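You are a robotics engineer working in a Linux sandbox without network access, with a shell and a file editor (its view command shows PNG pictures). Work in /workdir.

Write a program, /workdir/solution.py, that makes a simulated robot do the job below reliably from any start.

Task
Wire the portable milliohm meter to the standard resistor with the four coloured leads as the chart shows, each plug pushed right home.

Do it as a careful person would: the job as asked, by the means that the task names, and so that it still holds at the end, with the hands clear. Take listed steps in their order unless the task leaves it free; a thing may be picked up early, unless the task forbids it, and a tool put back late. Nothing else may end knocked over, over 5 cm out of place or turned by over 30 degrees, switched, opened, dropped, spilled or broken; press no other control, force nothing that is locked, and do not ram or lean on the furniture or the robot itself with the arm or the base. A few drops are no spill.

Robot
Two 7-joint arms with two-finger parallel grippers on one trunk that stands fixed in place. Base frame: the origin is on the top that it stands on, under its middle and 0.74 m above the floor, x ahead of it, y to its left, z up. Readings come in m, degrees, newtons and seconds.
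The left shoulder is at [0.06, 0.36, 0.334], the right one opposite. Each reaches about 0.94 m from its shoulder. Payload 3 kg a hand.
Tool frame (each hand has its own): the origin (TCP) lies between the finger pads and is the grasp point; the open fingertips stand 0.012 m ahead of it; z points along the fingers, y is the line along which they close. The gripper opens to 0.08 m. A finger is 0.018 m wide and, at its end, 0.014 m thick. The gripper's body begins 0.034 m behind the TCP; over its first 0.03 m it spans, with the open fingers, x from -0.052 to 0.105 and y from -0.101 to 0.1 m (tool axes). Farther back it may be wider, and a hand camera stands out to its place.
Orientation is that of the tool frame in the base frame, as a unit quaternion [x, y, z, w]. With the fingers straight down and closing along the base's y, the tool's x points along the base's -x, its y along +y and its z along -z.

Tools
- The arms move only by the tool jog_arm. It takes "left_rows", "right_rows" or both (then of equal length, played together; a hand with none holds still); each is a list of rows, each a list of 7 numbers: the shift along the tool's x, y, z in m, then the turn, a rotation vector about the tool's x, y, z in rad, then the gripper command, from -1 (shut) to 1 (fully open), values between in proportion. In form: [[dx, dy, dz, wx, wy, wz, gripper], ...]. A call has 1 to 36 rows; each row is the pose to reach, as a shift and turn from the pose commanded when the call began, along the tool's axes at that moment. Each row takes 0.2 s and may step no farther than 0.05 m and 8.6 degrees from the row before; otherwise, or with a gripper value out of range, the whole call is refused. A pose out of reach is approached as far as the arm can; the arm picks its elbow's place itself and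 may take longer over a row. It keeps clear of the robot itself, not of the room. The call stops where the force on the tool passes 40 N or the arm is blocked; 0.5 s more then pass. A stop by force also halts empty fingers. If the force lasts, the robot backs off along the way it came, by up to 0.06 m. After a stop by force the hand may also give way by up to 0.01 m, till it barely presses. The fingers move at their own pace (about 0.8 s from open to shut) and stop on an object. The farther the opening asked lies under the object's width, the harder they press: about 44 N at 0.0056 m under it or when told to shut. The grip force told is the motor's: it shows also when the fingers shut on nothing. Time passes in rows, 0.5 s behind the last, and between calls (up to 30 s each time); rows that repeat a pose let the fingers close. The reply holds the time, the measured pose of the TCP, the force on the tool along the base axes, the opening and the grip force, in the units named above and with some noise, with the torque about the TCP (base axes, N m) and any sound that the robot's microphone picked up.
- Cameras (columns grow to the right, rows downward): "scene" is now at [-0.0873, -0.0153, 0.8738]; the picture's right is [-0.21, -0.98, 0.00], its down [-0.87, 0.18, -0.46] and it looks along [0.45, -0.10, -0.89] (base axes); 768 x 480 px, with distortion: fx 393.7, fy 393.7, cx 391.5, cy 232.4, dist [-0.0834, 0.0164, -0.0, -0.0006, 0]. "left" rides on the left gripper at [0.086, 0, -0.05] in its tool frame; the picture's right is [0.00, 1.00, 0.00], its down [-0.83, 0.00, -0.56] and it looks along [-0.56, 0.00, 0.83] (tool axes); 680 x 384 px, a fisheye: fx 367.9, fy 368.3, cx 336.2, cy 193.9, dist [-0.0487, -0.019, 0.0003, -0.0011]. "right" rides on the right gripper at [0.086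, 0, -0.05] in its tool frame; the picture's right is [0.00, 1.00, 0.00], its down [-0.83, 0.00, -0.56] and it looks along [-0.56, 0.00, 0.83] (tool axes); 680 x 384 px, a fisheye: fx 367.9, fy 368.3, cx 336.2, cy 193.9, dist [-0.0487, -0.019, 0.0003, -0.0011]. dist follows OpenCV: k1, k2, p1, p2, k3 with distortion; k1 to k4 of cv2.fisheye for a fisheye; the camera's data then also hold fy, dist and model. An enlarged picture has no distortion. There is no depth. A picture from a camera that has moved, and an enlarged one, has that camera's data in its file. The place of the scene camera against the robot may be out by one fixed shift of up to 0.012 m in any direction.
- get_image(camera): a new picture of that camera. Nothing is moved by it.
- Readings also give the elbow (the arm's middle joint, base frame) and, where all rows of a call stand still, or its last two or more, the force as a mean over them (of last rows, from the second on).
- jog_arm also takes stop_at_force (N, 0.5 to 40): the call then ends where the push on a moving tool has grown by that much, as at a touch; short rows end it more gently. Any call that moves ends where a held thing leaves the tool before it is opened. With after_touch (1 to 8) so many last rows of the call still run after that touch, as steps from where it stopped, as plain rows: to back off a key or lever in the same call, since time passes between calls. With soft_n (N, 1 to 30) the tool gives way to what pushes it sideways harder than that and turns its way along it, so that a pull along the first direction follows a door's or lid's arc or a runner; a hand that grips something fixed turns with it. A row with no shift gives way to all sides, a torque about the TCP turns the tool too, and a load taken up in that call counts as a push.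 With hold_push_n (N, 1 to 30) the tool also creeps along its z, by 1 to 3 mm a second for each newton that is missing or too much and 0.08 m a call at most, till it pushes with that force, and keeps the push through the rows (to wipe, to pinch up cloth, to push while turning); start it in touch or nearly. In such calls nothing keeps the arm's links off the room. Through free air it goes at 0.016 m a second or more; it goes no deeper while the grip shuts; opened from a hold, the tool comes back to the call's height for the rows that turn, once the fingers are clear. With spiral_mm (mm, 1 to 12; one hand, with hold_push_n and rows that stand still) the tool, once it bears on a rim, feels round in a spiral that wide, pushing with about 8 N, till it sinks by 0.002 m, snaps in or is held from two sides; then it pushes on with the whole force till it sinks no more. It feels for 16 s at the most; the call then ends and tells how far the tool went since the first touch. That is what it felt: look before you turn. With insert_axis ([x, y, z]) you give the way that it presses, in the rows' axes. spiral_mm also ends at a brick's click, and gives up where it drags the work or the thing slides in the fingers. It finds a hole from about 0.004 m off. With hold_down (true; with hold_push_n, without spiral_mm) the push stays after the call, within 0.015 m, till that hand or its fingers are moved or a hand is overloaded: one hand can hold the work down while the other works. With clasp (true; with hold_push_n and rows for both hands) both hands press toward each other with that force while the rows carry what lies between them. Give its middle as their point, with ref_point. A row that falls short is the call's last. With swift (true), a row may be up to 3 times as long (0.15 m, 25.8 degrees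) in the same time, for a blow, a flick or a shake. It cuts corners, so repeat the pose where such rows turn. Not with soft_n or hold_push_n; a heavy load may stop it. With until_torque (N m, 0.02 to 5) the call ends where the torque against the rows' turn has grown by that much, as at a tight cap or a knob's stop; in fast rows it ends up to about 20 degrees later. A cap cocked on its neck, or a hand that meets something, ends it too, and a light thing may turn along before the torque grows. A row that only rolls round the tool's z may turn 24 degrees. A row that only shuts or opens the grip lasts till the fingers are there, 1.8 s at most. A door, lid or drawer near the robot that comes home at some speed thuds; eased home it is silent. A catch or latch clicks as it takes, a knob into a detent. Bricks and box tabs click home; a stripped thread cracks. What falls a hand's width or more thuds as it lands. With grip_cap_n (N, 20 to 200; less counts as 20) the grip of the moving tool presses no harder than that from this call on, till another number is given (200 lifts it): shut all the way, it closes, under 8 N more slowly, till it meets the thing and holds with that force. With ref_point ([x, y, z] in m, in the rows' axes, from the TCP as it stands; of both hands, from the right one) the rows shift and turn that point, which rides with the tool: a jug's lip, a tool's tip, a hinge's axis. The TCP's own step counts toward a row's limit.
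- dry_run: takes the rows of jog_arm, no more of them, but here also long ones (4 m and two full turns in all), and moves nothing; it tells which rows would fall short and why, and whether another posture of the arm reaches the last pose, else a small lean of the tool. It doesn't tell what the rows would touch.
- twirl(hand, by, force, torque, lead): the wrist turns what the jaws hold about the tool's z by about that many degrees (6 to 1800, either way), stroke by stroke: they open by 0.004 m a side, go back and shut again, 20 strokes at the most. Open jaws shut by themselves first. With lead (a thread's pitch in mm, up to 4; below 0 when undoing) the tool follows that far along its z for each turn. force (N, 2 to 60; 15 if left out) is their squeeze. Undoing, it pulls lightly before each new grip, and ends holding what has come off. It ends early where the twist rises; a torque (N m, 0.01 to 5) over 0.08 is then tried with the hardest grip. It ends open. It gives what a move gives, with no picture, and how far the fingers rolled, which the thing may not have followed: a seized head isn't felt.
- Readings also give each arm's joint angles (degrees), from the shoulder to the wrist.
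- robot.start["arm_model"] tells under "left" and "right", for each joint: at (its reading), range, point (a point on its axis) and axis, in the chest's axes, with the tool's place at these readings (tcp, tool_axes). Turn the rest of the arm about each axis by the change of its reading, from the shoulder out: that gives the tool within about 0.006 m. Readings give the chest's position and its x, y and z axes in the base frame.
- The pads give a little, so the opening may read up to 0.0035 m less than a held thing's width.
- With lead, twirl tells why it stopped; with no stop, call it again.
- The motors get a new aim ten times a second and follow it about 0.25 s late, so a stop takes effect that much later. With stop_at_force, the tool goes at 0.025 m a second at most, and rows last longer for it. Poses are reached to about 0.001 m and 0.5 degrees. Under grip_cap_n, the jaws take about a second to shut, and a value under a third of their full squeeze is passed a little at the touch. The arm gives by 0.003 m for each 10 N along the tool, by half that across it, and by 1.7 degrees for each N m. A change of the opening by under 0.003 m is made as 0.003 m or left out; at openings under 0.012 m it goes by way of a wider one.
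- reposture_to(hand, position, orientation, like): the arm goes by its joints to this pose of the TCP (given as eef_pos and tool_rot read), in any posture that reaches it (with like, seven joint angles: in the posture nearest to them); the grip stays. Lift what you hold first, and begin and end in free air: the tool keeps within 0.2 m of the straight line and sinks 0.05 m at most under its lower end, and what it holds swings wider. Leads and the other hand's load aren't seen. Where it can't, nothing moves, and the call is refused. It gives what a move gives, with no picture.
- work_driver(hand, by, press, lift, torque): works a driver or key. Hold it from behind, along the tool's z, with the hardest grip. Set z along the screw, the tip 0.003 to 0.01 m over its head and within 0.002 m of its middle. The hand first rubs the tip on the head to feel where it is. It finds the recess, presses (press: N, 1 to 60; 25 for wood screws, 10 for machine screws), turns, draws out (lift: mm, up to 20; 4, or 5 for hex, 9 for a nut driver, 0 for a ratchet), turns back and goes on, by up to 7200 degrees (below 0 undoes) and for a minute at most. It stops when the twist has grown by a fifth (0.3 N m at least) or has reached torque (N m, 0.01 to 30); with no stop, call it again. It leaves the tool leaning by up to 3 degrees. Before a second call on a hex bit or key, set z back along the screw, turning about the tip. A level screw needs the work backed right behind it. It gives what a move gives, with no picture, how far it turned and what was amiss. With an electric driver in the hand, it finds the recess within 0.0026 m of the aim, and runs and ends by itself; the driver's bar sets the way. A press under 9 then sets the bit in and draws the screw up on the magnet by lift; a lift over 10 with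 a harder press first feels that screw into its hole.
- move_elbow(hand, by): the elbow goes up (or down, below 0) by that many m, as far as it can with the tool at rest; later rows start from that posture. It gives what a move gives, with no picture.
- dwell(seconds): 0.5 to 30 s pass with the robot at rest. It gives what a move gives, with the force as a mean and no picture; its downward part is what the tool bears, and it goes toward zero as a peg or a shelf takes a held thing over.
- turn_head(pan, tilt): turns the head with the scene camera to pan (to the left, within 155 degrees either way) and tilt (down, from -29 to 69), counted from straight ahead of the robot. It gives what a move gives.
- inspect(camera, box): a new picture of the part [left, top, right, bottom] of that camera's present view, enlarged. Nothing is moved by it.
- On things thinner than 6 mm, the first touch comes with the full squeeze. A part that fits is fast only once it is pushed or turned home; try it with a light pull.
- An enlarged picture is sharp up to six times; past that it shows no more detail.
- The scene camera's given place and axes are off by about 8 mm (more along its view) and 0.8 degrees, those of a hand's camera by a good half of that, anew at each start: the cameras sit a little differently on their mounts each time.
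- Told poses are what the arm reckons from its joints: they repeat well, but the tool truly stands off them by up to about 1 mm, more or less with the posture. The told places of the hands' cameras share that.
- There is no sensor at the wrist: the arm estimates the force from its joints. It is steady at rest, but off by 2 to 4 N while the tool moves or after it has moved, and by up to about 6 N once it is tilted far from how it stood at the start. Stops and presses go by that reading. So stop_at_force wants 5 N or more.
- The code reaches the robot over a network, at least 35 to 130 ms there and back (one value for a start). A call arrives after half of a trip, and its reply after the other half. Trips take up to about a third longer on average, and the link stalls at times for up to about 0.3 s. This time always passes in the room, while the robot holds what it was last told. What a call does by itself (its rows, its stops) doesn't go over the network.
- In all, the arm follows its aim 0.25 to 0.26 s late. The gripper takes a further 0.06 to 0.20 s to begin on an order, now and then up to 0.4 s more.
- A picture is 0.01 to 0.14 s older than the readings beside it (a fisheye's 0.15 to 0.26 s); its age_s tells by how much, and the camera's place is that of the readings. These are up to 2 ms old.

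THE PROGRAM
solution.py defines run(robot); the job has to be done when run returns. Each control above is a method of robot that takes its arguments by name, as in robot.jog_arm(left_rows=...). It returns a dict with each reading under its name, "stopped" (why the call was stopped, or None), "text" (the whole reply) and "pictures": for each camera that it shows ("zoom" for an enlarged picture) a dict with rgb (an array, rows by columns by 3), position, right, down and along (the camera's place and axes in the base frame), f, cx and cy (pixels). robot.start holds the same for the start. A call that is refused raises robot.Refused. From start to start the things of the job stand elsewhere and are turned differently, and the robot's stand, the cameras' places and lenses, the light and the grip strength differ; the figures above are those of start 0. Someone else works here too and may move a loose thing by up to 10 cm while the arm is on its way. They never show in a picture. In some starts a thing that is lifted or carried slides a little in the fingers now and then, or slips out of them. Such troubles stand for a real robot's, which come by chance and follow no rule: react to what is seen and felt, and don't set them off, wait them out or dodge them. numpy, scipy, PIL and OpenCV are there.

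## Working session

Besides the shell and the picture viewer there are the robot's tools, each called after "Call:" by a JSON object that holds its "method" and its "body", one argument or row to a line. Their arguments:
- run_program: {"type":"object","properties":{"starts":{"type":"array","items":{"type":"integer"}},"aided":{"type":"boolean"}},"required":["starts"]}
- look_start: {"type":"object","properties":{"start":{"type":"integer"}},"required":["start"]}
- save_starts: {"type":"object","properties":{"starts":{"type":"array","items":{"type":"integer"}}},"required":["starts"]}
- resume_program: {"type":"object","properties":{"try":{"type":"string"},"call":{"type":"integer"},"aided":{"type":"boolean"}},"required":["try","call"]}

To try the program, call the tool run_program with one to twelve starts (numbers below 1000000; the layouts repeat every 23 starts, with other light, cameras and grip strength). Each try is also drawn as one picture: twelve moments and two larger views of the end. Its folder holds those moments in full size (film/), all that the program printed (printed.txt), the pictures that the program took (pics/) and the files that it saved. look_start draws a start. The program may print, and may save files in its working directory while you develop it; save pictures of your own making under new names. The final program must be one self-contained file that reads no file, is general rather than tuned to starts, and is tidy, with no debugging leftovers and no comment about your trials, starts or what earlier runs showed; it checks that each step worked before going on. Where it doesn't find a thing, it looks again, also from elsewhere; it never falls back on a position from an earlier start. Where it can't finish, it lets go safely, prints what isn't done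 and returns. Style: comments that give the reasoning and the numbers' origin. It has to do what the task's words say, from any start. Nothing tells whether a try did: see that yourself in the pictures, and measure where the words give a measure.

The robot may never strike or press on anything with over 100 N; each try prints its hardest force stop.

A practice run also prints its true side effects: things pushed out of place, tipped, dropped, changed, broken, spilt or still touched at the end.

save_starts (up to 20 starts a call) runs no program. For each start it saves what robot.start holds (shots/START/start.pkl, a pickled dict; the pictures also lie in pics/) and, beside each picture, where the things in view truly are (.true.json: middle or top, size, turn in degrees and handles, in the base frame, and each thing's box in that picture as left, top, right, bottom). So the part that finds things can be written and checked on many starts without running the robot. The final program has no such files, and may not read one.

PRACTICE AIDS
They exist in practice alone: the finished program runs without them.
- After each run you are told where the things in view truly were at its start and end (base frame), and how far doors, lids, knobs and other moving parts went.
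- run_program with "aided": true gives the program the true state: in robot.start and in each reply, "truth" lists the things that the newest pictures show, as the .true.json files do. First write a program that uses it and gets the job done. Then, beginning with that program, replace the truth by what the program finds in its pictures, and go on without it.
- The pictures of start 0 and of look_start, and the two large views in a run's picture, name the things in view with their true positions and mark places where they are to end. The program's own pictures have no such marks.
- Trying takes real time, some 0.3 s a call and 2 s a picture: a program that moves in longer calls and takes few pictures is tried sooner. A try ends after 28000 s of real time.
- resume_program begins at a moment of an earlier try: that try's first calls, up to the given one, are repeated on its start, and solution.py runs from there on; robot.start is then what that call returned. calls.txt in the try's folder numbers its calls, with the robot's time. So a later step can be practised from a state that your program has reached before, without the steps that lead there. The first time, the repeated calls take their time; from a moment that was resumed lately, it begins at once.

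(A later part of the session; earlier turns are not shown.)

```bash
cd /workdir && cat src/20_sockets.py src/30_plugs.py
```

```text
# ---------------------------------------------------------------------------- sockets

SPOKES = heading(np.arange(0.0, 360.0, 7.5))


def peak_offset(profiles):
    """Sub-sample place of each row's maximum, by a parabola through its three top values."""
    rows = np.arange(len(profiles))
    top = np.clip(profiles.argmax(1), 1, profiles.shape[1] - 2)
    before, at, after = (profiles[rows, top + k] for k in (-1, 0, 1))
    return top + np.clip(0.5 * (before - after) / np.minimum(before - 2 * at + after, -1e-9), -1, 1)


def fit_collar(view, guess):
    """Fits a circle to a collar's outer edge. Gives its middle and the share of the edge seen."""
    step = 0.0002
    radii = COLLAR_RADIUS + np.arange(-12, 13) * step
    middle = np.array([guess[0], guess[1], COLLAR_HEIGHT])
    for _ in range(2):
        colours = view.sample(middle + SPOKES[:, None] * radii[:, None])
        contrast = unit(np.median(colours[:, -1] - colours[:, 0], 0) + 1e-6)
        edge = (peak_offset(np.gradient(colours @ contrast, axis=1)) - 12) * step
        terms = np.column_stack([SPOKES[:, :2], np.ones(len(SPOKES))])
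        weight = np.ones(len(SPOKES))
        for _ in range(6):
            fit = np.linalg.lstsq(terms * weight[:, None], edge * weight, rcond=None)[0]
            miss = np.abs(edge - terms @ fit)
            weight = 1.0 / (1.0 + (miss / 0.0004) ** 2)
        middle[:2] += fit[:2]
    return middle, float(np.mean(miss < 0.0005)) * (abs(fit[2]) < 0.001)


def collar_kind(ring, panel):
    """Names a collar from its colour against that of the panel round it."""
    red, green, blue = ring / (panel + 1.0)
    if red + green > 2.7 or (red > 1.25 * blue and green > 1.1 * blue and blue > 0.85):
        return "brass"
    if red > 1.3 * green:
        return "red"
    if green > 1.15 * red:
        return "green"
    return "yellow" if green > 1.15 * blue else "black"


def find_collars(view, middle, half):
    """All free socket collars within a level window, as (middle, kind)."""
    step = 0.001
    grid = level_grid(middle, half, step, COLLAR_HEIGHT)
    plan = view.sample(grid)
    radius = np.hypot(*np.mgrid[-14:15, -14:15]) * step
    zones = []
    # A collar is an even ring from 5 to 9.3 mm, on an even panel, round a middle of another colour.
    for inner, outer in ((0.0, 0.004), (0.006, 0.0083), (0.0108, 0.0128)):
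        kernel = ((radius >= inner) & (radius <= outer)).astype(np.float32)
        kernel /= kernel.sum()
        mean = cv2.filter2D(plan, -1, kernel)
        zones.append((mean, (cv2.filter2D(plan * plan, -1, kernel) - mean * mean).sum(2)))
    (core, _), (ring, ring_spread), (panel, panel_spread) = zones
    contrast = np.minimum(((ring - panel) ** 2).sum(2), 6.0 * ((ring - core) ** 2).sum(2))
    score = contrast / (ring_spread + panel_spread + 100.0)
    collars = []
    for row, col in np.argwhere((score > 1.2) & (score == cv2.dilate(score, np.ones((15, 15))))):
        place, seen = fit_collar(view, grid[row, col])
        if seen > 0.7:
            collars.append((place, collar_kind(ring[row, col], panel[row, col])))
    return collars


def is_bare(view, place):
    """Whether the collar at place shows neither plug nor cord: it is of one colour all round, and
    so is the panel next to it. Shadows come to 0.18 at most, a black plug on brass to 0.36."""
    radii = np.add.outer((0.007, 0.0115), (-0.0006, 0.0, 0.0006))
    rings = np.log(view.sample(place + np.multiply.outer(radii, SPOKES)).mean(1) + 15.0)
    odd = rings - np.median(rings, 1, keepdims=True)
    shade = odd.mean(2, keepdims=True)
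    return np.sum(np.hypot(np.linalg.norm(odd - shade, axis=2), 0.5 * shade[..., 0]) > 0.25) < 3


def panel_poses(collars, names, yaw=0.0):
    """All poses of a panel that put these of its sockets on collars. A single one leaves the yaw as given."""
    layout = np.array([SOCKETS[name][2] for name in names])
    poses = []
    for (first, _), (last, _) in itertools.product(collars, repeat=2):
        if len(names) > 1:
            yaw = wrap(yaw_of(last - first) - yaw_of(layout[-1] - layout[0]))
        pose = np.array([*((first + last)[:2] - turn2d(yaw) @ (layout[0] + layout[-1])) / 2, yaw])
        nearest = [min(collars, key=lambda collar: np.linalg.norm(collar[0] - place))
                   for place in on_panel(pose, layout)]
        misses = np.linalg.norm([place for place, _ in nearest] - on_panel(pose, layout), axis=1)
        # Glare may bleach the colour of one collar in four.
        alike = np.mean([kind == SOCKETS[name][1] for (_, kind), name in zip(nearest, names)])
        if misses.max() < 0.005 and alike >= 0.75:
            poses.append(pose)
    return poses


def find_panel(view, collars, panel):
    """The pose of a panel all of whose four sockets are among the collars, or None."""
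    names = [name for name in SOCKETS if SOCKETS[name][0] == panel]

    def lettering(pose):
        # The resistor's sockets fit both ways round; each label stands 20 mm above its socket.
        labels = on_panel(pose, np.add([SOCKETS[name][2] for name in names], (0.020, 0.0)))
        return sum(view.sample(level_grid(label, (0.007, 0.010), 0.001, PANEL_HEIGHT, pose[2])).std()
                   for label in labels)

    return max(panel_poses(collars, names), key=lettering, default=None)


def calibrate(sightings, panels):
    """Solves for a hand camera's mounting error and the panels' poses from (picture, socket, pixel).

    The sockets stand still while the hand turns over them, so what seems to move is that error.
    """
    def unpack(values):
        return values[:6], dict(zip(panels, values[6:].reshape(-1, 3)))

    def misses(values):
        mount, poses = unpack(values)
        # Priors from the stated mounting errors (about 5 mm, more along the view, and half a
        # degree); a sighting is good to 0.5 mm, as the arm's own reckoning is.
        out = [mount[:3] / (0.0035, 0.0035, 0.006), mount[3:] / 0.006]
        for picture, names, pixels in sightings:
            view = View({**picture, "rgb": np.zeros((1, 1, 3))}, mount)
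            places = np.array([on_panel(poses[SOCKETS[n][0]], SOCKETS[n][2]) for n in names])
            metres = np.linalg.norm(places - view.origin, axis=1, keepdims=True) / view.focal
            out.append(((view.project(places) - pixels) * metres / 0.0005).ravel())
        return np.concatenate(out)

    start = np.concatenate([np.zeros(6), *panels.values()])
    return unpack(least_squares(misses, start, loss="soft_l1", f_scale=2.0, x_scale="jac").x)


# ---------------------------------------------------------------------------- plugs

# A plug (m): a square body with rounded edges, the pin ahead of it, a boot and the cord behind.
BODY_HALF_LENGTH = 0.015
BODY_HALF_WIDTH = 0.006
BODY_ROUNDING = 0.002
PIN_LENGTH = 0.016
PIN_RADIUS = 0.002
PIN_REACH = BODY_HALF_LENGTH + PIN_LENGTH
BOOT_RADII = (0.0031, 0.0046)
# Where its outline is checked, from the body's middle: along the boot, the body and the pin.
STATIONS = np.concatenate([np.linspace(-0.024, -0.018, 4), np.linspace(-0.012, 0.012, 11),
                           np.linspace(0.019, 0.029, 8)])


def likeness(rgb, colour):
    """From 0 to 1, how much pixels look like a lead of that colour.

    Each ramp lies between the lead's own values and those of its nearest look-alike: yellow for
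    red, the wooden board for yellow, the shaded blue bench for green and black.
    """
    red, green, blue = np.moveaxis(rgb, -1, 0)
    top = np.maximum(np.maximum(red, green), blue) + 3.0
    if colour == "red":
        return ramp((red - np.maximum(green, blue)) / top, 0.25, 0.45)
    if colour == "yellow":
        return ramp((np.minimum(red, green) - blue) / top, 0.30, 0.43)
    if colour == "green":
        return ramp((green - np.maximum(red, blue)) / top, 0.10, 0.26)
    tint = (top - 3.0 - np.minimum(np.minimum(red, green), blue)) / top
    return ramp(tint, 0.42, 0.26) * ramp(top, 140.0, 105.0) * (top > 3.0)


def colour_map(view, colour):
    if colour not in view.colours:
        view.colours[colour] = likeness(cv2.GaussianBlur(view.rgb, (0, 0), 0.6), colour).astype(np.float32)
    return view.colours[colour]


class Plug:
    """A plug's pose: the middle of its body, and axes (toward the pin, sideways, upward)."""

    # What the opening reads with this alone between the fingers; the pads give a little.
    PINCHED = (0.0098, 0.0125)

    def __init__(self, colour, middle, axes, score=0.0):
        self.colour, self.middle, self.axes, self.score = colour, np.asarray(middle, float), axes, score
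        self.axis = axes[:, 0]
        self.tip = self.middle + PIN_REACH * self.axis

    def out_of(self, origin, axes):
        """This plug, given in a frame with that origin and those axes, in the frame round it."""
        return Plug(self.colour, origin + axes @ self.middle, axes @ self.axes, self.score)

    def into(self, origin, axes):
        return self.out_of(-origin @ axes, axes.T)


class Cord(Plug):
    """A straight piece of cord, given as a plug that would lie in its place."""

    PINCHED = (0.001, 0.005)


def level_axes(axis):
    """Axes with the first along axis and the second level."""
    side = unit(np.cross(UP, axis) + [0.0, 1e-9, 0.0])
    return np.column_stack([axis, side, np.cross(axis, side)])


def stencil(along, across):
    return np.array(list(itertools.product(along, across))) / 1000.0


# Where a plug's colour has to be, and where not, in mm along and across it from the body's middle.
BODY_MARKS = stencil((-13, -9, -4, 0, 4, 9, 13), (-4, 0, 4))
BOOT_MARKS = stencil((-18, -20, -22, -25, -28), (0,))
FLANK_MARKS = stencil((-12, -6, 0, 6, 12), (-11, -8.5, 8.5, 11))
NECK_MARKS = stencil((-20, -24), (-9, -6, 6, 9))
FRONT_MARKS = stencil((19, 22, 26), (-4, 0, 4))
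CORD_MARKS = stencil(range(-15, 16, 3), (0,))


def shares(view, colour, middles, axes, *stencils):
    """For each stencil, laid on these middles and directions: how much of it shows that colour."""
    frames = np.stack([axes, unit(np.cross(axes, middles - view.origin))], 1)
    return [view.sample(middles[:, None] + marks @ frames, colour_map(view, colour)).mean(1) for marks in stencils]


def plug_score(view, colour, middles, axes):
    """From 0 to 1, how well plugs with these middles and directions match the picture."""
    body, boot, flank, neck, front = shares(view, colour, middles, axes,
                                            BODY_MARKS, BOOT_MARKS, FLANK_MARKS, NECK_MARKS, FRONT_MARKS)
    return body ** 2 * (0.3 + 0.7 * boot) * (1.0 - flank) * (1.0 - 0.6 * neck) * (1.0 - 0.7 * front)


def distinct(found):
    """The likely ones among finds, best first and each once. A cord across a plug halves its score."""
    plugs = []
    for plug in sorted(found, key=lambda plug: -plug.score):
        if plug.score > 0.3 and all(np.linalg.norm(plug.middle - other.middle) > 0.011 for other in plugs):
            plugs.append(plug)
    return plugs


def spot_plugs(view, colour, middle, half, height=BODY_HALF_WIDTH):
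    """Plug-shaped blobs within a level window, best first, placed as if they lay at that height."""
    step = 0.0015
    grid = level_grid(middle, half, step, height)
    mask = (view.sample(grid, colour_map(view, colour)) > 0.5).astype(np.uint8)
    depth = cv2.GaussianBlur(cv2.distanceTransform(mask, cv2.DIST_L2, 5), (0, 0), 1.0) * step
    # A cord is 2 mm deep, a plug's body 6 mm, and more where it lies nearer to the camera.
    cores = (depth > 0.0037) & (depth < 0.014) & (depth == cv2.dilate(depth, np.ones((11, 11))))
    seeds = []
    for seed in grid[cores].astype(float):
        if all(np.linalg.norm(seed - other) > 0.007 for other in seeds):
            seeds.append(seed)
    tries = np.array(list(itertools.product(np.arange(0, 360, 10), np.arange(-12, 13, 3) / 1000.0)))
    axes = heading(tries[:, 0])
    found = []
    for seed in seeds:
        middles = seed + axes * tries[:, 1:]
        scores = plug_score(view, colour, middles, axes)
        best = scores.argmax()
        found.append(Plug(colour, middles[best], level_axes(axes[best]), float(scores[best])))
    return distinct(found)


def outline(plug, view):
    """The sides of boot, body and pin, and the body's front, as that view shows them. Each entry is
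    a point from the body's middle and its outward direction."""
    sight = unit(plug.middle - view.origin)
    across = unit(np.cross(plug.axis, sight))
    ahead, toward = np.cross(sight, across), np.cross(plug.axis, across)
    inner = BODY_HALF_WIDTH - BODY_ROUNDING
    half_width = inner * np.abs(across @ plug.axes).sum() + BODY_ROUNDING
    widths = np.interp(STATIONS, (-0.025, -0.015, -0.014, 0.015, 0.016),
                       (*BOOT_RADII, half_width, half_width, PIN_RADIUS))
    sides = [(station * plug.axis + width * normal, normal)
             for normal in (across, -across) for station, width in zip(STATIONS, widths)]
    edge = ((BODY_HALF_LENGTH - BODY_ROUNDING) * plug.axis + inner * np.sign(ahead @ toward) * toward
            + BODY_ROUNDING * ahead)
    front = [(edge + offset * across, ahead) for offset in np.linspace(-0.0036, 0.0036, 7)]
    return np.array(sides), np.array(front)


def edge_contrast(view, colour, points, normals, bare=False):
    """Up to 1, how well an outline (the last axis but one) follows an edge. Half of it is for any
    crisp step, half for the lead's colour ending there. On bare metal that colour counts against
    it, since a cord is just as thick as the pin."""
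    steps = normals[..., None, :] * np.linspace(0.00025, 0.0014, 4)[:, None]
    inside, outside = (points[..., None, :] + way * steps for way in (-1, 1))
    within, without = (view.sample(side, colour_map(view, colour)).mean(-1) for side in (inside, outside))
    crisp = np.linalg.norm(view.sample(inside[..., 0, :]) - view.sample(outside[..., 0, :]), axis=-1)
    return 0.5 * (np.where(bare, -0.5 * within, within - without) + crisp / (crisp + 20.0)).mean(-1)


def fit_plug(view, plug, normal, reach, turn):
    """Slides (within reach) and turns (within turn, degrees) the plug in the plane square to
    normal until its outline fits the view. Its score is then the contrast of that outline."""
    across = np.cross(normal, plug.axis)
    on_pin = np.tile(STATIONS > BODY_HALF_LENGTH, 2)
    middle, axes = plug.middle, plug.axes
    for span, angle in ((reach, turn), (reach / 5, turn / 5)):
        sides, front = outline(Plug(plug.colour, middle, axes), view)
        turns = Rotation.from_rotvec(np.radians(np.linspace(-angle, angle, 21))[:, None] * normal).as_matrix()
        shifts = np.linspace(-span, span, 21)[:, None] * across
        points, normals = np.einsum("tij,pkj->ktpi", turns, sides)
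        contrast = edge_contrast(view, plug.colour, middle + shifts[:, None, None] + points, normals, on_pin)
        shift, turned = np.unravel_index(contrast.argmax(), contrast.shape)
        middle, axes = middle + shifts[shift], turns[turned] @ axes
        points, normals = np.einsum("ij,pkj->kpi", turns[turned], front)
        slides = np.linspace(-span, span, 41)[:, None] * axes[:, 0]
        ending = edge_contrast(view, plug.colour, middle + slides[:, None] + points, normals)
        if ending.max() > 0.25:
            middle = middle + slides[ending.argmax()]
    return Plug(plug.colour, middle, axes, float(contrast.max()))


def locate_plugs(views, colour, middle, half):
    """The plugs that two or more views agree on, best first. Where the lines of sight meet tells a
    plug's height, and rules out look-alikes on the floor or on the hand itself."""
    plugs = []
    heights = np.arange(-0.004, PANEL_HEIGHT + 0.02, 0.002)[:, None]
    for view in views:
        for blob in spot_plugs(view, colour, middle, half):
            sight = blob.middle - view.origin
            middles = view.origin + sight * (heights - view.origin[2]) / sight[2]
            scores = np.sort([plug_score(other, colour, middles, np.broadcast_to(blob.axis, middles.shape))
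                              for other in views], 0)
            total = scores.sum(0)
            weights = np.maximum(total - 0.9 * total.max(), 0.0) + 1e-9
            agreement = float(np.sqrt(scores[-2:, total.argmax()].prod()))
            plugs.append(Plug(colour, np.average(middles, 0, weights), blob.axes, agreement))
    return distinct(plugs)


def locate_cords(views, colour, middle, half):
    """Straight pieces of a cord, about 3 cm apart, that most of the views show lying on the bench top."""
    # A cord is only three pixels wide and takes on the bench's colour, unless the picture is sharpened.
    views = [View({**view.picture, "rgb": np.clip(1.5 * view.rgb - 0.5 * cv2.blur(view.rgb, (7, 7)), 1, 255)}, view.mount)
             for view in views]
    grid = level_grid(middle, half, 0.0015, PIN_RADIUS)
    seen = cv2.GaussianBlur(np.median([view.sample(grid, colour_map(view, colour)) for view in views], 0), (0, 0), 1.0)
    axes = heading(np.arange(0.0, 180.0, 6.0))
    cords = []
    for seed in grid[(seen > 0.3) & (seen < 0.97) & (seen == cv2.dilate(seen, np.ones((21, 21))))]:
        line, flank = np.median([shares(view, colour, np.broadcast_to(seed, axes.shape), axes, CORD_MARKS, FLANK_MARKS)
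                                 for view in views], 0)
        scores = line - 4.0 * flank
        cords.append(Cord(colour, (*seed[:2], BODY_HALF_WIDTH), level_axes(axes[scores.argmax()]), float(scores.max())))
    return distinct(cords)
```

```bash
cd /workdir && grep -n -B7 -A3 "fell short" runs/013_start5/printed.txt | cut -c1-330 | head -60; echo ......; grep -n -B6 "fell short" runs/013_start19/printed.txt | cut -c1-330 | head -24
```

```text
144-#97 survey/jog_ t=154.0 w=248 r 4  [0.3989, -0.6806, 0.3212] F [1.2, -0.7, 1.0] w 0.0801 q [3, 10, -38, 110, -17, 97, -34] 
145-#98 survey/get_ t=154.0 w=249 x098_right_survey
146-      T [0.348, 0.158, 0.006] -95 90 | [0.232, -0.078, 0.075] -179 0
147-SURVEY -1 0.31 [('green', [0.268, -0.636, 0.006], -10, 0.82), ('green', [0.26, -0.676, 0.006], -10, 0.74), ('black', [0.18, -0.602, 0.006], 0, 0.57), ('black', [0.183, -0.562, 0.006], 0, 0.56)]
148-#99 rest/repo t=157.2 w=252 r 0  [0.212, -0.6859, 0.3343] F [1.9, -0.4, 0.4] w 0.0801 q [-63, -20, -2, 137, 0, 83, 0] 
149-REFUSED reposture_to survey it found no way there; nothing moved {'hand': 'left', 'position': [0.5032812515093851, -0.1902024261248941, 0.3009087067778578], 'like': [42.22865926369394, 0.0, 0.0, 135.0, 0.0, 80.0, 42.22865926369394], 'orientation': [0.0, 0.898794046299167, 0.0, -0.4383711467890774]}
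150-#100 survey/jog_ t=162.8 w=257 l 21  [0.4906, -0.1543, 0.3012] F [2.9, 1.7, 1.1] w 0.0794 q [28, 69, 44, 26, 3, 123, 62] ['left hand out of reach, approached as far as the arm can: row 21 (row 21: the arm is stretched; short by 0.038 m and 3.0 degrees)']
151:Setback: the left arm fell short of its goal
152-#101 lift/jog_ t=164.2 w=258 l 6  [0.4891, -0.153, 0.3123] F [2.6, 1.3, 2.1] w 0.0794 q [28, 69, 45, 25, 2, 124, 63] ['left hand out of reach, approached as far as the arm can: row 4 (row 4: the arm is stretched; short by 0.005 m and 0.0 degrees)']
153:Setback: the left arm fell short of its goal
154-#102 lift/jog_ t=166.0 w=260 r 6  [0.2121, -0.6857, 0.359] F [1.4, 0.2, -1.5] w 0.0801 q [-62, -21, -2, 134, -1, 87, 1] 
155-#103 lift/jog_ t=167.0 w=260 r 2  [0.2121, -0.6858, 0.3589] F [1.4, 0.3, -1.4] w 0.0801 q [-62, -21, -2, 134, -1, 87, 1] 
156-#104 rest/repo t=167.9 w=261 r 0  [0.212, -0.6859, 0.3334] F [2.0, 0.0, 0.6] w 0.0801 q [-62, -20, -3, 137, -1, 83, 1] 
--
183-#121 survey/jog_ t=187.2 w=284 r 4  [0.3971, -0.6811, 0.3198] F [0.9, -0.7, 1.3] w 0.0801 q [2, 10, -38, 111, -18, 96, -34] 
184-#122 survey/get_ t=187.2 w=285 x122_right_survey
185-      T [0.348, 0.158, 0.006] -95 90 | [0.232, -0.078, 0.075] -179 0
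186-SURVEY -1 0.31 [('green', [0.261, -0.676, 0.006], -10, 0.77), ('green', [0.27, -0.636, 0.006], -10, 0.76), ('black', [0.18, -0.603, 0.006], 0, 0.58), ('black', [0.182, -0.563, 0.006], 0, 0.47)]
187-#123 rest/repo t=190.3 w=288 r 0  [0.2135, -0.6858, 0.3339] F [2.1, 0.5, 0.5] w 0.0801 q [-63, -20, -2, 137, 0, 83, 1] 
188-REFUSED reposture_to survey it found no way there; nothing moved {'hand': 'left', 'position': [0.5032812515093851, -0.1902024261248941, 0.3009087067778578], 'like': [42.22865926369394, 0.0, 0.0, 135.0, 0.0, 80.0, 42.22865926369394], 'orientation': [0.0, 0.898794046299167, 0.0, -0.4383711467890774]}
189-#124 survey/jog_ t=195.8 w=293 l 21  [0.4904, -0.1546, 0.2966] F [2.4, 2.6, 1.2] w 0.0794 q [27, 69, 45, 28, 2, 121, 61] ['left hand out of reach, approached as far as the arm can: row 21 (row 21: the arm is stretched; short by 0.038 m and 3.0 degrees)']
190:Setback: the left arm fell short of its goal
191-#125 lift/jog_ t=197.4 w=295 l 6  [0.4886, -0.1532, 0.3127] F [2.1, 2.8, 1.4] w 0.0794 q [29, 70, 46, 22, 1, 125, 63] ['left hand out of reach, approached as far as the arm can: row 5 (row 5: the arm is stretched; short by 0.005 m and 0.0 degrees)']
192:Setback: the left arm fell short of its goal
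193-#126 lift/jog_ t=200.0 w=297 r 6  [0.2118, -0.6865, 0.3587] F [1.3, 2.2, -0.3] w 0.0801 q [-63, -21, -2, 134, -1, 87, 1] 
194-#127 lift/jog_ t=201.0 w=298 r 2  [0.2119, -0.6865, 0.3587] F [1.3, 2.3, -0.4] w 0.0801 q [-63, -21, -2, 134, -1, 87, 1] 
195-#128 rest/repo t=201.9 w=299 r 0  [0.2122, -0.6859, 0.3338] F [0.9, 0.2, 1.2] w 0.0801 q [-62, -20, -2, 137, -1, 83, 1] 
--
397-#257 survey/jog_ t=395.5 w=674 r 4  [0.3983, -0.6803, 0.3217] F [1.9, 0.0, 2.5] w 0.0794 q [2, 10, -38, 111, -18, 96, -33] 
398-#258 survey/get_ t=395.5 w=675 x258_right_survey
399-      T [0.178, -0.561, 0.006] -3 90 | [0.176, -0.601, 0.006] -4 90
400-SURVEY -1 0.31 [('black', [0.192, -0.562, 0.006], -180, 0.52), ('black', [0.181, -0.562, 0.006], 0, 0.49), ('black', [0.18, -0.603, 0.006], 0, 0.49)]
401-#259 rest/repo t=398.7 w=678 r 0  [0.2126, -0.6852, 0.334] F [2.5, 0.0, 0.7] w 0.0794 q [-63, -20, -2, 137, 0, 83, 1] 
402-REFUSED reposture_to survey it found no way there; nothing moved {'hand': 'left', 'position': [0.5032812515093851, -0.1902024261248941, 0.3009087067778578], 'like': [42.22865926369394, 0.0, 0.0, 135.0, 0.0, 80.0, 42.22865926369394], 'orientation': [0.0, 0.898794046299167, 0.0, -0.4383711467890774]}
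403-#260 survey/jog_ t=404.5 w=682 l 21  [0.4878, -0.1566, 0.3017] F [1.3, 1.6, 1.2] w 0.0801 q [27, 68, 45, 29, 2, 121, 61] ['left hand out of reach, approached as far as the arm can: row 21 (row 21: the arm is stretched; short by 0.037 m and 3.0 degrees)']
404:Setback: the left arm fell short of its goal
405-#261 lift/jog_ t=405.9 w=684 l 6  [0.4862, -0.1555, 0.3139] F [2.5, 2.7, -0.6] w 0.0801 q [28, 70, 46, 23, 1, 124, 63] ['left hand out of reach, approached as far as the arm can: row 4 (row 4: the arm is stretched; short by 0.005 m and 0.0 degrees)']
406:Setback: the left arm fell short of its goal
407-#262 lift/jog_ t=407.7 w=685 r 6  [0.2125, -0.685, 0.3587] F [2.2, 1.0, -0.9] w 0.0794 q [-62, -21, -2, 134, 0, 87, 1] 
408-#263 lift/jog_ t=408.8 w=686 r 2  [0.2126, -0.6852, 0.3586] F [2.1, 1.0, -0.9] w 0.0794 q [-62, -21, -2, 134, 0, 87, 1] 
409-#264 rest/repo t=409.7 w=686 r 0  [0.2126, -0.6855, 0.3335] F [2.8, 0.6, 2.0] w 0.0794 q [-62, -20, -2, 137, 0, 83, 1] 
--
436-#281 survey/jog_ t=433.5 w=713 r 4  [0.3977, -0.6804, 0.3211] F [2.3, 1.4, 2.6] w 0.0794 q [1, 10, -36, 110, -18, 97, -33] 
437-#282 survey/get_ t=433.5 w=715 x282_right_survey
438-      T [0.178, -0.561, 0.006] -3 90 | [0.176, -0.601, 0.006] -4 90
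439-SURVEY -1 0.31 [('black', [0.184, -0.563, 0.006], 0, 0.51), ('black', [0.182, -0.602, 0.006], 0, 0.5)]
440-#283 rest/repo t=436.7 w=718 r 0  [0.2123, -0.6853, 0.3342] F [3.0, -1.1, 1.6] w 0.0794 q [-63, -20, -2, 137, 0, 83, 1] 
441-REFUSED reposture_to survey it found no way there; nothing moved {'hand': 'left', 'position': [0.5032812515093851, -0.1902024261248941, 0.3009087067778578], 'like': [42.22865926369394, 0.0, 0.0, 135.0, 0.0, 80.0, 42.22865926369394], 'orientation': [0.0, 0.898794046299167, 0.0, -0.4383711467890774]}
442-#284 survey/jog_ t=442.0 w=723 l 21  [0.4913, -0.1534, 0.2972] F [2.0, 2.1, 1.6] w 0.0801 q [25, 66, 44, 33, 3, 119, 61] ['left hand out of reach, approached as far as the arm can: row 21 (row 21: the arm is stretched; short by 0.039 m and 3.0 degrees)']
443:Setback: the left arm fell short of its goal
444-#285 lift/jog_ t=443.9 w=724 l 6  [0.4902, -0.1516, 0.3171] F [1.7, 2.0, 1.3] w 0.0801 q [28, 69, 46, 24, 2, 124, 63] ['left hand out of reach, approached as far as the arm can: row 6 (row 6: the arm is stretched; short by 0.005 m and 0.0 degrees)']
445-#286 lift/jog_ t=445.0 w=725 l 2  [0.4902, -0.1515, 0.3182] F [2.3, 1.9, 1.5] w 0.0801 q [25, 67, 47, 29, 2, 122, 63] 
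446-#287 lift/jog_ t=446.8 w=727 r 6  [0.2127, -0.6849, 0.3586] F [1.5, 0.1, 0.0] w 0.0794 q [-63, -21, -2, 134, 0, 87, 1] 
--
475-#306 survey/jog_ t=472.3 w=758 r 4  [0.3983, -0.6805, 0.3215] F [0.9, 1.2, 2.3] w 0.0794 q [1, 10, -37, 110, -18, 96, -33] 
476-#307 survey/get_ t=472.3 w=759 x307_right_survey
477-      T [0.178, -0.561, 0.006] -3 90 | [0.176, -0.601, 0.006] -4 90
478-SURVEY -1 0.31 [('black', [0.18, -0.562, 0.006], 0, 0.51), ('black', [0.182, -0.6, 0.006], -10, 0.5)]
479-#308 rest/repo t=475.4 w=762 r 0  [0.212, -0.6857, 0.3339] F [3.0, 0.0, 1.5] w 0.0794 q [-63, -20, -2, 137, 0, 83, 0] 
480-REFUSED reposture_to survey it found no way there; nothing moved {'hand': 'left', 'position': [0.5032812515093851, -0.1902024261248941, 0.3009087067778578], 'like': [42.22865926369394, 0.0, 0.0, 135.0, 0.0, 80.0, 42.22865926369394], 'orientation': [0.0, 0.898794046299167, 0.0, -0.4383711467890774]}
......
376-#246 survey/get_ t=366.7 w=652 x246_right_survey
377-      T [0.108, -0.592, 0.006] -30 90 | [0.086, -0.626, 0.006] -29 90
378-SURVEY -1 0.31 [('black', [0.112, -0.596, 0.006], -30, 0.47), ('black', [0.091, -0.63, 0.006], -30, 0.39)]
379-#247 rest/repo t=370.0 w=655 r 0  [0.2127, -0.6854, 0.3338] F [3.1, 0.9, 1.0] w 0.0799 q [-63, -20, -2, 137, 0, 83, 1] 
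380-REFUSED reposture_to survey it found no way there; nothing moved {'hand': 'left', 'position': [0.5032812515093851, -0.18948073811810734, 0.3009087067778578], 'like': [42.18087449715691, 0.0, 0.0, 135.0, 0.0, 80.0, 42.18087449715691], 'orientation': [0.0, 0.898794046299167, 0.0, -0.4383711467890774]}
381-#248 survey/jog_ t=375.4 w=659 l 21  [0.4941, -0.152, 0.3043] F [4.0, 3.8, -2.4] w 0.0799 q [26, 68, 44, 29, 3, 121, 62] ['left hand out of reach, approached as far as the arm can: row 21 (row 21: the arm is stretched; short by 0.039 m and 3.0 degrees)']
382:Setback: the left arm fell short of its goal
383-#249 lift/jog_ t=376.8 w=661 l 6  [0.4924, -0.1502, 0.3152] F [1.3, 1.4, -0.8] w 0.0799 q [28, 69, 44, 23, 2, 124, 62] ['left hand out of reach, approached as far as the arm can: row 4 (row 4: the arm is stretched; short by 0.005 m and 0.0 degrees)']
384:Setback: the left arm fell short of its goal
--
415-#270 survey/get_ t=402.6 w=689 x270_right_survey
416-      T [0.108, -0.592, 0.006] -30 90 | [0.086, -0.626, 0.006] -29 90
417-SURVEY -1 0.31 [('black', [0.111, -0.596, 0.006], -30, 0.5), ('black', [0.087, -0.629, 0.006], -30, 0.41)]
418-#271 rest/repo t=405.9 w=692 r 0  [0.2125, -0.6855, 0.3338] F [3.2, 1.3, 1.1] w 0.0799 q [-63, -20, -2, 137, 0, 83, 1] 
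419-REFUSED reposture_to survey it found no way there; nothing moved {'hand': 'left', 'position': [0.5032812515093851, -0.18948073811810734, 0.3009087067778578], 'like': [42.18087449715691, 0.0, 0.0, 135.0, 0.0, 80.0, 42.18087449715691], 'orientation': [0.0, 0.898794046299167, 0.0, -0.4383711467890774]}
420-#272 survey/jog_ t=411.4 w=697 l 21  [0.4913, -0.1539, 0.301] F [1.2, 1.3, -1.7] w 0.0799 q [27, 68, 44, 29, 3, 121, 61] ['left hand out of reach, approached as far as the arm can: row 21 (row 21: the arm is stretched; short by 0.038 m and 3.0 degrees)']
421:Setback: the left arm fell short of its goal
422-#273 lift/jog_ t=412.8 w=698 l 6  [0.4902, -0.1527, 0.3132] F [2.3, 1.8, -2.6] w 0.0799 q [27, 68, 45, 27, 2, 123, 62] ['left hand out of reach, approached as far as the arm can: row 4 (row 4: the arm is stretched; short by 0.005 m and 0.0 degrees)']
423:Setback: the left arm fell short of its goal
--
454-#294 survey/get_ t=437.9 w=730 x294_right_survey
455-      T [0.108, -0.592, 0.006] -30 90 | [0.086, -0.626, 0.006] -29 90
456-SURVEY -1 0.31 [('black', [0.11, -0.596, 0.006], -30, 0.5), ('black', [0.088, -0.63, 0.006], -30, 0.39)]
457-#295 rest/repo t=441.1 w=733 r 0  [0.2124, -0.6861, 0.3345] F [2.2, 0.3, 0.3] w 0.0799 q [-63, -20, -2, 137, 0, 83, 0] 
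```

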